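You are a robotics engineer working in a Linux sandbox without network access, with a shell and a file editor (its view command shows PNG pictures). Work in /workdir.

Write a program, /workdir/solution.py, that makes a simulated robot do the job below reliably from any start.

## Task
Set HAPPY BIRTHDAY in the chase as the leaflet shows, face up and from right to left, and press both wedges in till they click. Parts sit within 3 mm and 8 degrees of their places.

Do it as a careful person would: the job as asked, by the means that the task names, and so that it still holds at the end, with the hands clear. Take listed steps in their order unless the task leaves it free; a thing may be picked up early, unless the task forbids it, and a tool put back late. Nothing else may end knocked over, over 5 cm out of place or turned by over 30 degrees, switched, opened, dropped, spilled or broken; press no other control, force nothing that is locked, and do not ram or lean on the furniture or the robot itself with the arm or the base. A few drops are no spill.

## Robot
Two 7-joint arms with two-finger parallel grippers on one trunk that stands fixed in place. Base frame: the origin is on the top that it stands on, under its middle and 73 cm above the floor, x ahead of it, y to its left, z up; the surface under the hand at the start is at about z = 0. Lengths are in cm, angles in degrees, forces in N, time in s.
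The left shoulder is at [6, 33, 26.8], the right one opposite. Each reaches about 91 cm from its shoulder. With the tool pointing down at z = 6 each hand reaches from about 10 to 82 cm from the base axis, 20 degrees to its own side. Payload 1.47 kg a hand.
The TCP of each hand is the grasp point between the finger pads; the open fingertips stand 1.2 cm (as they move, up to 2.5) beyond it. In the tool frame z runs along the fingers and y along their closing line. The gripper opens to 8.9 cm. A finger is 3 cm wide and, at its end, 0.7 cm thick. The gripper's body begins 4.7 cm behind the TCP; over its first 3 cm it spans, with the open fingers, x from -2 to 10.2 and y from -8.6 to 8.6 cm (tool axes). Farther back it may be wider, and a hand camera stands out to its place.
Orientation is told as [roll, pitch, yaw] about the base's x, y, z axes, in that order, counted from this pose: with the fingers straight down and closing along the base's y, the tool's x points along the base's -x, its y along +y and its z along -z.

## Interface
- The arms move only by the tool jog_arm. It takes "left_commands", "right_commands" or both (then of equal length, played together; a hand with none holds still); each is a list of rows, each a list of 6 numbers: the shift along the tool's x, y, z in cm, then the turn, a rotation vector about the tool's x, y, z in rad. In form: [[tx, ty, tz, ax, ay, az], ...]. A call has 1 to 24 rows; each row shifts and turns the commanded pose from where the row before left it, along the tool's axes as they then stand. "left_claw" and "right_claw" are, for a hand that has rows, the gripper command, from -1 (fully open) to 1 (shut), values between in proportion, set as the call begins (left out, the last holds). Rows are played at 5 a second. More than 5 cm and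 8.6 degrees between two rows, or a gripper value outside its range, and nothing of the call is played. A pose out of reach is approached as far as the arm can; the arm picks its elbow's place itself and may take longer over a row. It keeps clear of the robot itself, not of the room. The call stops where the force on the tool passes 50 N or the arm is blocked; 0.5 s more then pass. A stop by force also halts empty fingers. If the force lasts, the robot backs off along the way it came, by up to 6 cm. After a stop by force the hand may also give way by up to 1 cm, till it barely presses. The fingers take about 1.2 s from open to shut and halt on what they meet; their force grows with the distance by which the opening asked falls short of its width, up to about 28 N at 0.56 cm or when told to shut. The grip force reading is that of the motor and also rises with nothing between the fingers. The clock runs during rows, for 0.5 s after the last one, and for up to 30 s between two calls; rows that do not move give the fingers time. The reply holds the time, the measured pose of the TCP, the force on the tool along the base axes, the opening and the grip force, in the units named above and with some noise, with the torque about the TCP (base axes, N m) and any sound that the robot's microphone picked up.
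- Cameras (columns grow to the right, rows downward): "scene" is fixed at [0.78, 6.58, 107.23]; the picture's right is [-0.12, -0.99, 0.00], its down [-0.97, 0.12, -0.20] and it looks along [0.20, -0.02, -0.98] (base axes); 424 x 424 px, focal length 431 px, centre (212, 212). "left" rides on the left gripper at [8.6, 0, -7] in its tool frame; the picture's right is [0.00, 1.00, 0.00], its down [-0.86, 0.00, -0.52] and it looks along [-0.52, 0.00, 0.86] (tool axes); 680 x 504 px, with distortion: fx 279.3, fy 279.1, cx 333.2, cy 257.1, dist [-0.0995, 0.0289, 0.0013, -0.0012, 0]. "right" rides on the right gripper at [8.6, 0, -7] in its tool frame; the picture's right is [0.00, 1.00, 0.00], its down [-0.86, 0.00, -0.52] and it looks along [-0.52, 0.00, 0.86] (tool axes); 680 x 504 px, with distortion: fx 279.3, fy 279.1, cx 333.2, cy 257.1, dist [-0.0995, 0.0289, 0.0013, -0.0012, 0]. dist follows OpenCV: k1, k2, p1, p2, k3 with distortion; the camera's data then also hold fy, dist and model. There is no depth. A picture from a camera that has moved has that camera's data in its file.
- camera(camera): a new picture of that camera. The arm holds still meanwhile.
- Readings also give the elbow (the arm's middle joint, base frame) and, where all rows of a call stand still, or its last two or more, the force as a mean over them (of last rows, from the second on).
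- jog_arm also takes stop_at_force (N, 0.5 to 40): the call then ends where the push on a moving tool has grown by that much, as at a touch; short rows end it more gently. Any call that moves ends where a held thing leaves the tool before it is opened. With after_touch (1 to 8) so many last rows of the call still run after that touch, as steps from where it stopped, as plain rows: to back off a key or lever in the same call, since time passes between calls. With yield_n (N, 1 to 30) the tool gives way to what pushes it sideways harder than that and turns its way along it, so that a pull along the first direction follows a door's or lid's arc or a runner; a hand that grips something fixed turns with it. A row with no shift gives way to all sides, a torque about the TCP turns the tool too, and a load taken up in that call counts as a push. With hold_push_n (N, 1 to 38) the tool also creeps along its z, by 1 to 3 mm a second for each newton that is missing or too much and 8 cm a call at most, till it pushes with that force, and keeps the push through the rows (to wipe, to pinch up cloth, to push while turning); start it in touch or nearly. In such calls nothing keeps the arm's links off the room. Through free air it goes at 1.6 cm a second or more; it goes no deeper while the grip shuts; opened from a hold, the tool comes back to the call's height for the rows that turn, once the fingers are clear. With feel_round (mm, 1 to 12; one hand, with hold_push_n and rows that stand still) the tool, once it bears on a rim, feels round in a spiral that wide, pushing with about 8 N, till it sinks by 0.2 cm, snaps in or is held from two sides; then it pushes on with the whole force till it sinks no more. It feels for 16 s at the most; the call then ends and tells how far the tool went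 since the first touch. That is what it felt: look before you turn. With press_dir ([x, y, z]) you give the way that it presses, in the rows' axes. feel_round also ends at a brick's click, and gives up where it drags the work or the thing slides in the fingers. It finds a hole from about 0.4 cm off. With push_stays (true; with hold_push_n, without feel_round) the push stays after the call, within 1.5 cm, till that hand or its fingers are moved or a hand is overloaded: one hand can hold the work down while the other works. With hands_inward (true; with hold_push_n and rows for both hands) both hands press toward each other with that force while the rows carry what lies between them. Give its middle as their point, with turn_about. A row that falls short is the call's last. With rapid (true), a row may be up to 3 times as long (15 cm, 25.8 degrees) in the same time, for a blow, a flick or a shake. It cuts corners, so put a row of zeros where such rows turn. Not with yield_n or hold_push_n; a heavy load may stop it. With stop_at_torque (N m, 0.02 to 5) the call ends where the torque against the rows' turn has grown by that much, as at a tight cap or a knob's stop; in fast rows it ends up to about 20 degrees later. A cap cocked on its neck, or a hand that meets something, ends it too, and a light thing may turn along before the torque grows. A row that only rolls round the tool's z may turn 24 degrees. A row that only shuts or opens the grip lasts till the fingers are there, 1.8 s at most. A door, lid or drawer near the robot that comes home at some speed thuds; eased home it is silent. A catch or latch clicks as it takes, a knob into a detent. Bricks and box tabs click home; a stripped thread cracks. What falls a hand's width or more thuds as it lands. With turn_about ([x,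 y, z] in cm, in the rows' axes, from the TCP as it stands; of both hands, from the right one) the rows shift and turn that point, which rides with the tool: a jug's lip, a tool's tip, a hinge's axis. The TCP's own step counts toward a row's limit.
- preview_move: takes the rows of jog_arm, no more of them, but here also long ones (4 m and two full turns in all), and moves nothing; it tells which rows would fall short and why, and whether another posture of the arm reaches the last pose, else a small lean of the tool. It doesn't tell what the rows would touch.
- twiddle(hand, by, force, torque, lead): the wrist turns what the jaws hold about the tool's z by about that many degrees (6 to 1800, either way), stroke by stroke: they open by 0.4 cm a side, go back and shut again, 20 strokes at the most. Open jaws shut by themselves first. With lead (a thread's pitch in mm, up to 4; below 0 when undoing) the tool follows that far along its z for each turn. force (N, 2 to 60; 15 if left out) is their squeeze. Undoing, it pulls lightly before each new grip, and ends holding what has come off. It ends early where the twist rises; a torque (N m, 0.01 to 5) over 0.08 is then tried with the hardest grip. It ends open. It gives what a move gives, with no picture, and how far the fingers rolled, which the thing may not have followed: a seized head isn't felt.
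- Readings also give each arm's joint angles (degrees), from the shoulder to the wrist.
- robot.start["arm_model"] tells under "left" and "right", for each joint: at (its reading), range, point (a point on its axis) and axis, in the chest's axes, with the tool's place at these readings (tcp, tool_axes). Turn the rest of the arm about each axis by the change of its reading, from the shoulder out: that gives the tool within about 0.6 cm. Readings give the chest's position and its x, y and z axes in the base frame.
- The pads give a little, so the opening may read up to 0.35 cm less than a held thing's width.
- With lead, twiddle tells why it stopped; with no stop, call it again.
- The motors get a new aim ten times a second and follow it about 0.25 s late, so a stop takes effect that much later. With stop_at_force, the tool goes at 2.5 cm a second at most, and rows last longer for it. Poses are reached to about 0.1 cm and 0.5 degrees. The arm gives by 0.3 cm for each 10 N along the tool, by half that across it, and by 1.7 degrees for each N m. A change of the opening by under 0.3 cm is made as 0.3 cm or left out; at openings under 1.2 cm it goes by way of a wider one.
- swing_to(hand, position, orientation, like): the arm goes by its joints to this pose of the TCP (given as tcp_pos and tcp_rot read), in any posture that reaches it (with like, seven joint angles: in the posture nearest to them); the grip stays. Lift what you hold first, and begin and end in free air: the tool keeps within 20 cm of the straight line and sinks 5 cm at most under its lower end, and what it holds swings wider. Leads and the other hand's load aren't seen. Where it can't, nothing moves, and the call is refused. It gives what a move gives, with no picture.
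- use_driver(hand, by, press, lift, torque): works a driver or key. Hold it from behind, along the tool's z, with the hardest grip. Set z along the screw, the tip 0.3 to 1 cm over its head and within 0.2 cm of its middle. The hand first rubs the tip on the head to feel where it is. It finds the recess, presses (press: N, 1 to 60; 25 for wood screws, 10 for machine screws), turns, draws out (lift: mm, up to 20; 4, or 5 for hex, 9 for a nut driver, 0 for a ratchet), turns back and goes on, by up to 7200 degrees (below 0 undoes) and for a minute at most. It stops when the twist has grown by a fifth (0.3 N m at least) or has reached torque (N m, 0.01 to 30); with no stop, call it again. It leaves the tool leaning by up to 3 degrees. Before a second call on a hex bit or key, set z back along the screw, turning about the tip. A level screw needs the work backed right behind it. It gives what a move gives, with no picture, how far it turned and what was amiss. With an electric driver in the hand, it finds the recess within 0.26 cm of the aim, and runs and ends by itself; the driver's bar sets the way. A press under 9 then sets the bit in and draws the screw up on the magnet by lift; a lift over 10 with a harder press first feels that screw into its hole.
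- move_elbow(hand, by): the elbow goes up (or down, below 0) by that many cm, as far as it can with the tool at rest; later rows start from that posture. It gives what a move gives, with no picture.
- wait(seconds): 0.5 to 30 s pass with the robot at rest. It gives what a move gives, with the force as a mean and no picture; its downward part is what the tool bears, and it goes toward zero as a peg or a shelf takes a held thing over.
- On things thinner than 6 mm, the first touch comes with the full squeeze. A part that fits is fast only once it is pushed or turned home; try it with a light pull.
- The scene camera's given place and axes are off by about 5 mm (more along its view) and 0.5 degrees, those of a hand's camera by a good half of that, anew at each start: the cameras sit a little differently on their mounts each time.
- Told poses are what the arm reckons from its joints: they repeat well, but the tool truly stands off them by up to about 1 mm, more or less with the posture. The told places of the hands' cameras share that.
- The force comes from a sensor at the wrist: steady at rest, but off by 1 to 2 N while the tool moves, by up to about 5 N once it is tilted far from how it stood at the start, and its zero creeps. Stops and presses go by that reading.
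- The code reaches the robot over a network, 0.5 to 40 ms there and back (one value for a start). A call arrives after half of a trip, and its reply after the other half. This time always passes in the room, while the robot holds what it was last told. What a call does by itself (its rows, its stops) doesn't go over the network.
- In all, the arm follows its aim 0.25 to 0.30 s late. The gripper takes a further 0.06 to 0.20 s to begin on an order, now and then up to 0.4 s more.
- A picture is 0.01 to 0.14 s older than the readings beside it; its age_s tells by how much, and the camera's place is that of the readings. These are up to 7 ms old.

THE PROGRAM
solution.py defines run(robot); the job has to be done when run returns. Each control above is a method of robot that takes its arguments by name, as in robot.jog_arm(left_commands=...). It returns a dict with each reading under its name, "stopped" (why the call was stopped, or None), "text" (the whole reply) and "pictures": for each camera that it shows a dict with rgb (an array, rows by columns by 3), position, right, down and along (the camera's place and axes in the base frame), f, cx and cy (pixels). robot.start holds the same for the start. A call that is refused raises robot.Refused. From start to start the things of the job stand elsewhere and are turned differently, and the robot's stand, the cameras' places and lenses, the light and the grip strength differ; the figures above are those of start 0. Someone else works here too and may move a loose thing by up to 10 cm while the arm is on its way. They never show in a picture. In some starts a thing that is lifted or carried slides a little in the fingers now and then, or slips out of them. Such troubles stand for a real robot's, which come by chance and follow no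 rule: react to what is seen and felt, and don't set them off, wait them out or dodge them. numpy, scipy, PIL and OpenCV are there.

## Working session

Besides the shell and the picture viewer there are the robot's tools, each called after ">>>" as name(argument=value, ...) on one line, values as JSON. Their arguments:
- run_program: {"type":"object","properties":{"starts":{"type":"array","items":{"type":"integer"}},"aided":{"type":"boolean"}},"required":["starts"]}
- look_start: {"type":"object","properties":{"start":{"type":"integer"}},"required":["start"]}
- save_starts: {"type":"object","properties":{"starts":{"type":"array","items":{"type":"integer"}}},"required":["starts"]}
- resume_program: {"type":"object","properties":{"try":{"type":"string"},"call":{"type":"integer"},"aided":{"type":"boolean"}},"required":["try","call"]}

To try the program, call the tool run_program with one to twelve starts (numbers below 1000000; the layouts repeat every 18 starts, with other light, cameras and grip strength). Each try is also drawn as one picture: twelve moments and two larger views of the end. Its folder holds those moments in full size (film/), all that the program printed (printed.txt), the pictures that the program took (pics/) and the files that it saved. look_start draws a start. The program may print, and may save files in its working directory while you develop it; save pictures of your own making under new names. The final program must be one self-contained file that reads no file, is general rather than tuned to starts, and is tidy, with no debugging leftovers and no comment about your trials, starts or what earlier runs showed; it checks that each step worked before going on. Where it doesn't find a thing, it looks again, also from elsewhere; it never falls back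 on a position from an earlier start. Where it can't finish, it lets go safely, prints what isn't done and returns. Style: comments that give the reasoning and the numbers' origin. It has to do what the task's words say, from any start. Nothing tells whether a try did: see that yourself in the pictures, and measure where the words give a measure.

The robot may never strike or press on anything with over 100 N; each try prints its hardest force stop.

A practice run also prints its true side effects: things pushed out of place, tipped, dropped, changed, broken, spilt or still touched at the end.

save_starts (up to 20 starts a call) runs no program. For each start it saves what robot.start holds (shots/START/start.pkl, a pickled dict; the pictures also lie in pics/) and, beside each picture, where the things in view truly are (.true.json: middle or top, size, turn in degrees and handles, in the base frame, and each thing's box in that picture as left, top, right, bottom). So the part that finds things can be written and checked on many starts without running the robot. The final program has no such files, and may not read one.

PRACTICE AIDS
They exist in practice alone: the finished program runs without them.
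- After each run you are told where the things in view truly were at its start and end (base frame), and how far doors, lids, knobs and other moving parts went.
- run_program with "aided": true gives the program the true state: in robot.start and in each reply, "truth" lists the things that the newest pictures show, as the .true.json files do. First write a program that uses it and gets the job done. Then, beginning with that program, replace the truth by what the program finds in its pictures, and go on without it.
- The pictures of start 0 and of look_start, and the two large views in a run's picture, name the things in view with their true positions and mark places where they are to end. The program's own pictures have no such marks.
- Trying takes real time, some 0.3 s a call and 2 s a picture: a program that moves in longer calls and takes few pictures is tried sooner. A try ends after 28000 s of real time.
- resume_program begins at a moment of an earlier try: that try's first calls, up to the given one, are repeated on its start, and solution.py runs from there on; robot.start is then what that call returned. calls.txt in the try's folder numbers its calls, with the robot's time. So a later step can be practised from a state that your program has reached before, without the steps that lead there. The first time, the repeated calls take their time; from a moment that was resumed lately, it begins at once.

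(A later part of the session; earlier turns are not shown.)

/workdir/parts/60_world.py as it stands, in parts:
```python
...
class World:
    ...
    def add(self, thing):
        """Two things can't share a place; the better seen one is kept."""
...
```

View /workdir/tmp/a.png

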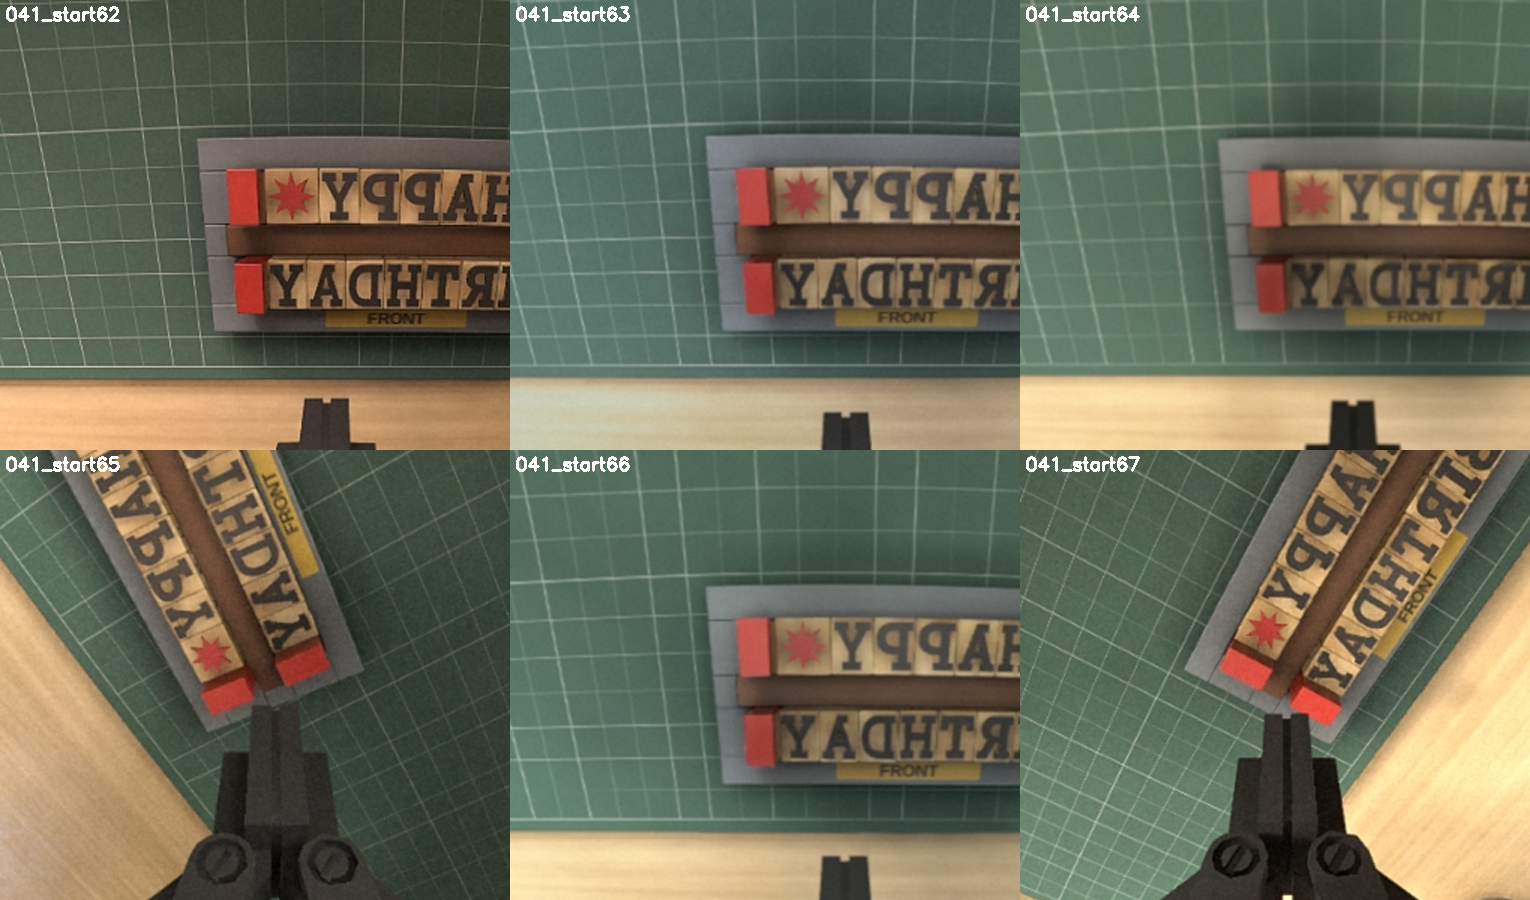

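View /workdir/runs/041_start65/film.png

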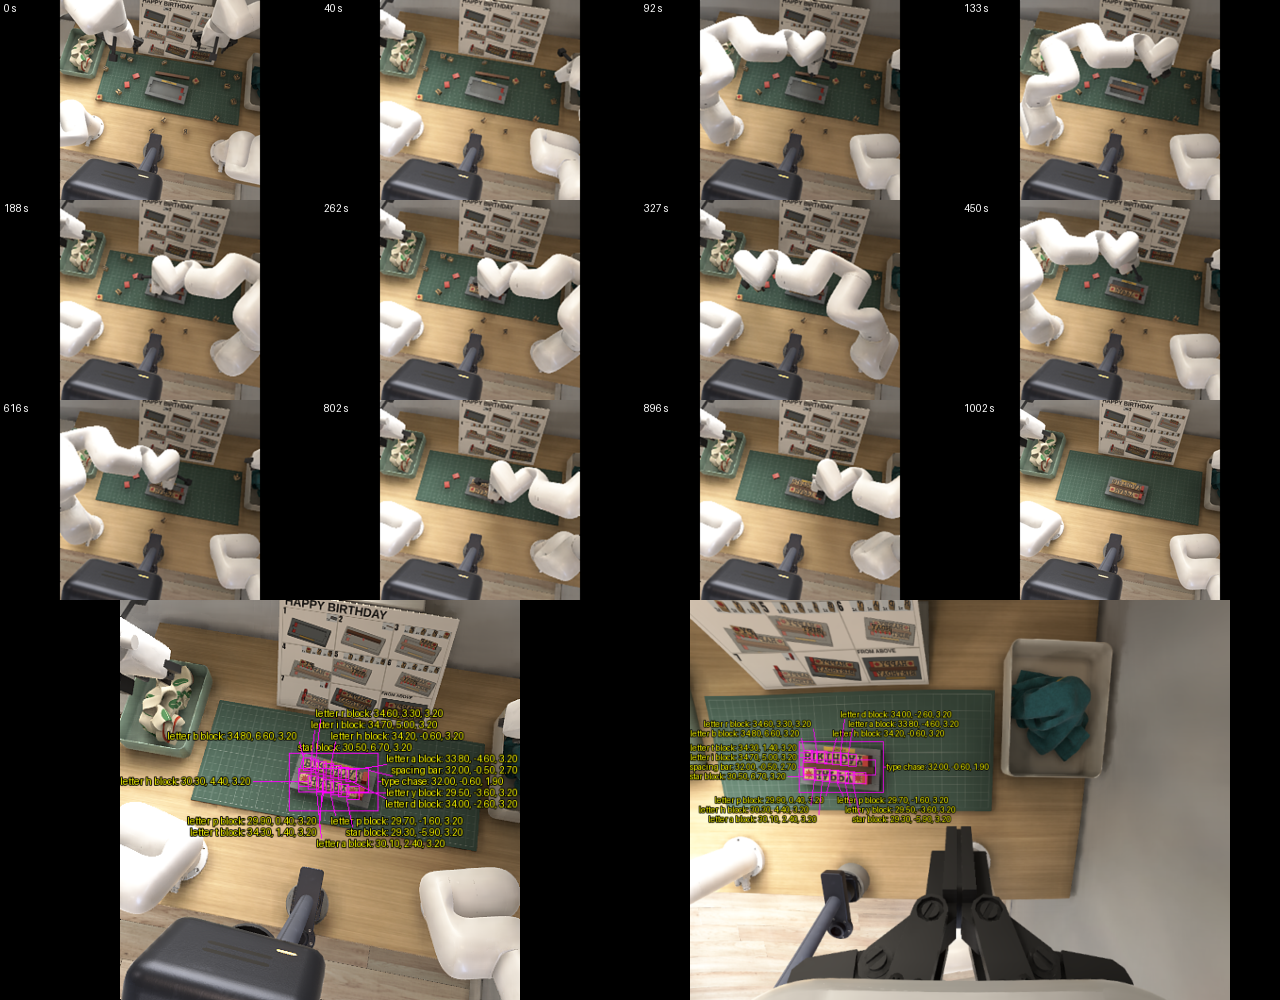

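```bash
cd /workdir && grep -n -i "snap\|click" solution.py && sed -n 1,60p solution.py && tail -110 solution.py
```

```text
1150:        self.world.clicks += any(word in reply.get("heard", "") for word in ("snap", "click"))
1425:        self.clicks = 0         # how many the microphone has picked up
2318:        self.clicked = []       # the wedges that have been heard to click
2401:            clicks = world.clicks
2405:            elif world.clicks > clicks and place.kind == "wedge":
2406:                self.clicked.append(place)
2432:        clicks = world.clicks
2443:        # It clicks only under a straight push, so the tool gives way to any force from the side.
2445:            if seated and world.clicks == clicks:
2454:        if world.clicks > clicks:
2455:            self.clicked.append(wedge)
2460:            raise Trouble("the wedge has not clicked")
2463:        return place in (self.clicked if place.kind == "wedge" else self.world.set)
2522:        print(f"Not done: {', '.join(missing)}." if missing else "HAPPY BIRTHDAY is set and both wedges have clicked.")
"""Sets HAPPY BIRTHDAY in the chase and locks it with both wedges.

The leaflet's order is the bar, then the back row from the right (star H A P P Y star), the front
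row from the right (B I R T H D A Y), and last the two wedges, chamfer down, at the left end.

The hand cameras find the mat, the chase and the parts by fitting their known shapes to the
pictures. The chase leaves a part only 0.05 cm to each side, less than the arm's aim, so the last
of the way is felt. A part that can't be set as it lies is first put down another way round. After
any mishap the hand puts down what it holds, looks again and plans anew.

Lengths are in cm, angles in degrees and forces in N.
"""
import collections
import copy
import dataclasses
import functools
import itertools

import cv2
import numpy as np
from scipy import ndimage
from scipy.linalg import block_diag
from scipy.optimize import least_squares
from scipy.sparse.csgraph import dijkstra
from scipy.spatial.transform import Rotation

EX, EY, EZ = np.eye(3)
DOWN = np.diag([-1.0, 1.0, -1.0])       # the tool's axes at roll = pitch = yaw = 0


def unit(v):
    v = np.asarray(v, float)
    return v / np.linalg.norm(v, axis=-1, keepdims=True)


def turn(axis, degrees):
    return Rotation.from_rotvec(np.radians(degrees) * unit(axis)).as_matrix()


def rotvec(R):
    """Rotation vector in degrees."""
    return Rotation.from_matrix(R).as_rotvec(degrees=True)


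def spin(vector):
    """Matrix of a rotation vector in degrees."""
    return Rotation.from_rotvec(vector, degrees=True).as_matrix()


def wrap(degrees):
    return (degrees + 180.0) % 360.0 - 180.0


def bearing(v):
    return np.degrees(np.arctan2(v[..., 1], v[..., 0]))


def swing(a, b):
    """Rotation vector (degrees) of the shortest turn that takes direction a to b."""
    c = np.cross(a, b)
            choices += [(price + abs(q - hand.joints).max() / 200, hand, q, tool) for price, q, tool in zip(cost, above, tools)]
        price, hand, q, tool = min(choices, key=lambda choice: choice[0])
        if not np.isfinite(price):
            raise Trouble("neither hand can reach the wedge")
        hand.grip(0)
        hand.travel(q, lifted(tool, HOVER))
        before = world.chase
        if not world.see_chase(hand.look()):
            raise ChaseMoved("the chase is not where it was")
        return hand, world.chase @ before.inverse() @ tool

    def press(self, wedge):
        """Stands a wedge upright and presses it home with the shut fingertips."""
        world = self.world
        hand, tool = self.hover_over(wedge)
        clicks = world.clicks
        # On its narrow tip it easily leans over against the rim. The fingers come down astride of
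        # it, to 0.25 cm above the signs, and close to 0.4 cm more than its thickness.
        hand.arrive(lifted(tool, 2.0), gap=ASTRIDE)
        if not hand.move(lifted(tool, -0.8), step=0.4, stop_at_force=4):
            hand.grip(1.8)
        hand.arrive(lifted(tool, 1.6), step=1.0)
        hand.grip(0)
        hand.move(lifted(tool, -0.3), step=0.25, stop_at_force=3)
        # On its catch it stands 0.1 cm high, and with its tip on the rim 0.9.
        seated = -0.15 < hand.pose.p[2] - tool.p[2] < 0.7
        # It clicks only under a straight push, so the tool gives way to any force from the side.
        for push in (10, 18, 26, 32, 38, 38):
            if seated and world.clicks == clicks:
                # Its slot lets it lean by 0.5 cm at the head; it is brought back long before that.
                drift = (hand.pose.p - tool.p) * (1, 1, 0)
                if np.linalg.norm(drift) > 0.2:
                    hand.move(hand.aim.shifted(-drift))
                hand.move(hand.aim, rests=6, hold_push_n=push, yield_n=2)
                seated = np.linalg.norm(hand.pose.p - tool.p) < 0.8
        hand.aim = hand.pose
        hand.move(lifted(tool, HOVER))
        if world.clicks > clicks:
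            self.clicked.append(wedge)
        elif not seated:
            world.set.remove(wedge)
            world.search_chase("wedge", world.chase(wedge.pose.p))
        else:
            raise Trouble("the wedge has not clicked")

    def done(self, place):
        return place in (self.clicked if place.kind == "wedge" else self.world.set)

    def persist(self, goal_reached, action, tries):
        """Repeats an action, and between tries sees to whatever went wrong. Tells whether it worked."""
        world = self.world
        for _ in range(tries):
            try:
                if self.carry and self.carry.hand.held:
                    self.carry.put_away()
                elif self.chores:
                    self.chores[0]()
                    del self.chores[0]
                elif goal_reached():
                    return True
                else:
                    action()
            except Missing:
                raise
            except Exception as trouble:
                # The remedy is always the same: put down what is held, and plan anew.
                print(f"Trying again: {trouble}")
                if isinstance(trouble, Dropped):
                    self.chores.append(functools.partial(world.look_for_dropped, trouble.thing))
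                elif isinstance(trouble, InTheWay):
                    self.chores.append(functools.partial(world.search_chase, self.carry.thing.kind, self.carry.move.goal.p))
                elif isinstance(trouble, ChaseMoved):
                    self.chores.append(world.follow_chase)
        return False

    def fill(self, place):
        def action():
            (self.press if place in self.world.set else self.step)(place)
        self.world.zeal = 0
        return self.persist(lambda: self.done(place), action, 30)

    def check(self, parts):
        """A last look from above; what isn't seen in its place counts as not done."""
        world = self.world
        for tilt in (10, 30):
            view = parts and world.look_at(world.chase.p, directions(range(0, 360, 60), (tilt,)), (24, 30), size=11)
            if view and world.see_chase(view):
                offsets = [world.offset_of(part, view) for part in parts]
                parts = [part for part, off in zip(parts, offsets) if off is None or abs(off) > 0.3]
        return parts

    def work(self):
        world, parts = self.world, self.parts
        try:
            if self.persist(lambda: world.surveys > 0, world.get_bearings, 4):
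                # The leaflet's order is kept, so the work ends at a part that can't be set.
                all(self.fill(place) for place in parts)
        except Missing as reason:
            print(f"Giving up: {reason}")
        self.chores.clear()
        if not self.persist(lambda: True, None, 4):
            self.carry.set_down_here()
        unseen = self.check([place for place in parts if self.done(place)])
        self.persist(lambda: all(hand.parked for hand in world.hands), world.overview, 5)
        missing = [place.kind for place in parts if place in unseen or not self.done(place)]
        print(f"Not done: {', '.join(missing)}." if missing else "HAPPY BIRTHDAY is set and both wedges have clicked.")


def run(robot):
    Job(robot).work()
```

```bash
cd /workdir; grep -n -i "symmetr\|half turn\|either way" solution.py | head -20; grep -n "def layout\|def places\|ROWS\|WIDTH" solution.py | head -20
```

```text
316:    """Looks across each edge point, reach pixels either way, for the nearest clear edge.
742:    def symmetries(self):
1609:        # A symmetric part keeps the way round that it was first given.
1610:        thing.pose = max((pose @ same for same in Thing(thing.kind, pose).symmetries),
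1916:        """The best carry straight into the chase. Of a symmetric part, any way round will do."""
1917:        moves = [move for same in self.thing.symmetries
432:WIDTH = {sign: {"I": 1.3, "star": 2.65}.get(sign, 2.0) for sign in SIGNS}
437:    half = np.array([WIDTH[sign], ROW_DEPTH]) / 2
485:SHAPES = {sign: block_shape(WIDTH[sign], sign) for sign in SIGNS}
1712:            kind = min(PLAIN, key=lambda plain: abs(PLAIN[plain] - WIDTH[kind]))
1817:        options = [(-EZ, (WIDTH[kind] / 2 - 1.6, 0, 1.05), 0.0)]
2006:def places():
2012:            parts.append(Thing(sign, Pose((right - WIDTH[sign] / 2, y, 0))))
2013:            right -= WIDTH[sign]
```

```bash
cd /workdir && cat > tmp/measure.py <<'EOF'
"""True end poses as the run replies gave them (kind x y turn), measured in the chase's frame."""
import numpy as np
D={
72:"c 30.4 -0.1 -104;bar 30.4 -0.2 76;* 30.8 -7.5 76;H 31.3 -5.3 -104;A 31.8 -3.4 -104;P 32.3 -1.4 -104;P 32.8 0.5 -104;Y 29.7 6.1 -104;* 33.9 4.7 76;B 26.5 -6.8 -104;I 26.9 -5.2 -104;R 27.3 -3.6 -104;T 27.8 -1.6 -104;H 28.3 0.3 -104;D 28.7 2.3 -104;A 29.2 4.2 -104",
55:"c 29.3 -10.2 -81;bar 29.4 -10.2 -81;* 32.6 -16.9 99;H 27.2 -10.7 -81;A 26.6 -6.7 -81;P 31.3 -8.6 -81;P 31.6 -10.6 -81;Y 26.3 -4.7 -81;* 30.6 -4.4 99;B 28.4 -17.9 -81;I 28.1 -16.2 99;R 27.8 -14.6 -81;T 27.5 -12.6 -81;H 32.2 -14.6 -81;D 26.9 -8.7 -81;A 31.9 -12.6 -81",
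56:"c 29.5 -12 -90;bar 29.6 -12 90;* 31.7 -19.1 -90;H 31.7 -16.8 90;A 31.7 -14.8 -90;P 31.7 -10.8 -90;P 31.7 -12.8 -90;Y 27.3 -6.1 -90;* 31.7 -6.4 90;B 27.4 -19.4 -90;I 27.4 -17.8 -90;R 27.4 -16.1 -90;T 27.4 -14.1 -90;H 27.4 -12.1 -90;D 27.4 -10.1 -90;A 27.3 -8.1 -90",
39:"c 29.5 3 -90;bar 29.6 2.9 -90;* 31.7 -4.1 90;H 27.3 2.9 90;A 27.3 6.9 -90;P 31.7 4.2 -90;P 31.7 2.2 -90;Y 27.3 8.9 -90;* 31.7 8.5 -90;B 27.3 -4.4 -90;I 27.3 -2.8 90;R 27.3 -1.1 -90;T 27.3 0.9 -90;H 31.7 -1.8 -90;D 27.3 4.9 -90;A 31.7 0.2 -90",
59:"c 29.7 -14.5 -90;bar 29.8 -14.5 -90;* 31.9 -21.6 90;H 27.6 -14.6 -90;A 27.5 -10.6 -90;P 31.9 -15.3 -90;P 31.9 -13.3 -90;Y 27.6 -8.6 -90;* 31.9 -9 90;B 27.5 -21.9 -90;I 27.6 -20.3 -90;R 27.6 -18.6 -90;T 27.6 -16.6 -90;H 31.9 -19.3 -90;D 27.6 -12.6 -90;A 31.9 -17.3 -90",
61:"c 29.5 -12 -90;bar 29.5 -12.1 -90;* 31.7 -6.5 90;H 31.7 -16.8 -90;A 31.7 -14.8 -90;P 31.7 -12.8 -90;P 31.7 -10.8 -90;Y 27.4 -6.1 -90;* 31.7 -19.1 -90;B 27.4 -19.4 -90;I 27.3 -17.8 90;R 27.4 -16.1 -90;T 27.4 -14.1 -90;H 27.4 -12.1 90;D 27.4 -10.1 -90;A 27.4 -8.1 -90",
62:"c 29.5 -12 -90;bar 29.6 -12 -90;* 31.7 -19.1 -90;H 31.7 -16.8 -90;A 27.3 -8.1 -90;P 31.7 -10.8 -90;P 31.7 -12.8 -90;Y 27.3 -6.1 -90;* 31.7 -6.4 90;B 27.3 -19.4 -90;I 27.3 -17.8 90;R 27.3 -16.1 -90;T 27.3 -14.1 -90;H 27.3 -12.1 -90;D 27.3 -10.1 -90;A 31.7 -14.8 -90",
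63:"c 29.5 -12 -90;bar 29.6 -12.1 90;* 31.7 -19.1 90;H 31.7 -16.8 -90;A 27.4 -8.1 -90;P 31.7 -10.8 -90;P 31.7 -12.8 -90;Y 27.4 -6.1 -90;* 31.7 -6.4 -90;B 27.4 -19.4 -90;I 27.4 -17.8 -90;R 27.4 -16.1 -90;T 27.4 -14.1 -90;H 27.4 -12.1 90;D 27.4 -10.1 -90;A 31.7 -14.8 -90",
64:"c 29.5 -12 -90;bar 29.5 -12 90;* 31.7 -19.1 90;H 27.3 -12.1 -90;A 31.7 -14.8 -90;P 31.7 -12.8 -90;P 31.7 -10.8 -90;Y 27.3 -6.1 -90;* 31.7 -6.5 -90;B 27.3 -19.4 -90;I 27.3 -17.8 -90;R 27.3 -16.1 -90;T 27.3 -14.1 -90;H 31.7 -16.8 -90;D 27.3 -10.1 -90;A 27.3 -8.1 -90",
65:"c 32 -0.6 85;bar 32 -0.5 -95;* 30.5 6.7 85;H 34.2 -0.6 85;A 33.8 -4.6 85;P 29.7 -1.6 85;P 29.9 0.4 85;Y 29.5 -3.6 84;* 29.3 -5.9 84;B 34.8 6.6 85;I 34.7 5 85;R 34.6 3.3 85;T 34.3 1.4 85;H 30.3 4.4 -95;D 34 -2.6 85;A 30.1 2.4 85",
66:"c 29.5 -12 -90;bar 29.6 -12.1 90;* 31.7 -19.1 90;H 31.7 -16.8 -90;A 27.3 -8.1 -90;P 31.7 -10.8 -90;P 31.7 -12.8 -90;Y 27.4 -6.1 -90;* 31.7 -6.5 90;B 27.4 -19.4 -90;I 27.4 -17.8 90;R 27.4 -16.1 -90;T 27.4 -14.1 -90;H 27.4 -12.1 -90;D 27.3 -10.1 -90;A 31.7 -14.8 -90",
67:"c 29.5 -22 -90;bar 29.6 -22.1 -90;* 31.7 -29.1 -90;H 27.4 -22.1 -90;A 27.4 -18.1 -90;P 31.7 -20.8 -90;P 31.7 -22.8 -90;Y 31.7 -18.8 -90;* 31.7 -16.4 90;B 27.4 -29.4 -90;I 27.4 -27.8 -90;R 27.4 -26.1 -90;T 27.3 -24.1 -90;H 31.7 -26.8 -90;D 27.4 -20.1 -90;A 31.7 -24.8 -90"}
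W={'*':2.6,'I':1.3}
P=[('bar',0,0)]
for row,y in (("*HAPPY*",2.2),("BIRTHDAY",-2.2)):
    x=8.4
    for k in row:
        w=W.get(k,2.0); P.append((k,x-w/2,y)); x-=w
for s,t in D.items():
    r=[(a[0],*map(float,a[1:])) for a in map(str.split,t.split(';'))]
    _,cx,cy,ca=r[0]; c,n=np.cos(np.radians(ca)),np.sin(np.radians(ca)); e=[];g=[];used=set()
    for k,x,y,a in r[1:]:
        u,v=(x-cx)*c+(y-cy)*n,-(x-cx)*n+(y-cy)*c
        d,i=min((np.hypot(u-px,v-py),i) for i,(pk,px,py) in enumerate(P) if pk==k); used.add(i)
        m=180 if k in('bar','*','H','I') else 360
        e.append(d); g.append(abs((a-ca+m/2)%m-m/2))
    print(s,'worst mm %.1f'%(10*max(e)),'worst deg',max(g),'distinct places',len(used))
EOF
python3 tmp/measure.py
```

```text
72 worst mm 1.0 worst deg 0.0 distinct places 15
55 worst mm 1.2 worst deg 0.0 distinct places 15
56 worst mm 1.1 worst deg 0.0 distinct places 15
39 worst mm 1.4 worst deg 0.0 distinct places 15
59 worst mm 1.1 worst deg 0.0 distinct places 15
61 worst mm 1.0 worst deg 0.0 distinct places 15
62 worst mm 1.0 worst deg 0.0 distinct places 15
63 worst mm 1.4 worst deg 0.0 distinct places 15
64 worst mm 0.5 worst deg 0.0 distinct places 15
65 worst mm 1.2 worst deg 1.0 distinct places 15
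66 worst mm 1.4 worst deg 0.0 distinct places 15
67 worst mm 1.4 worst deg 0.0 distinct places 15
```

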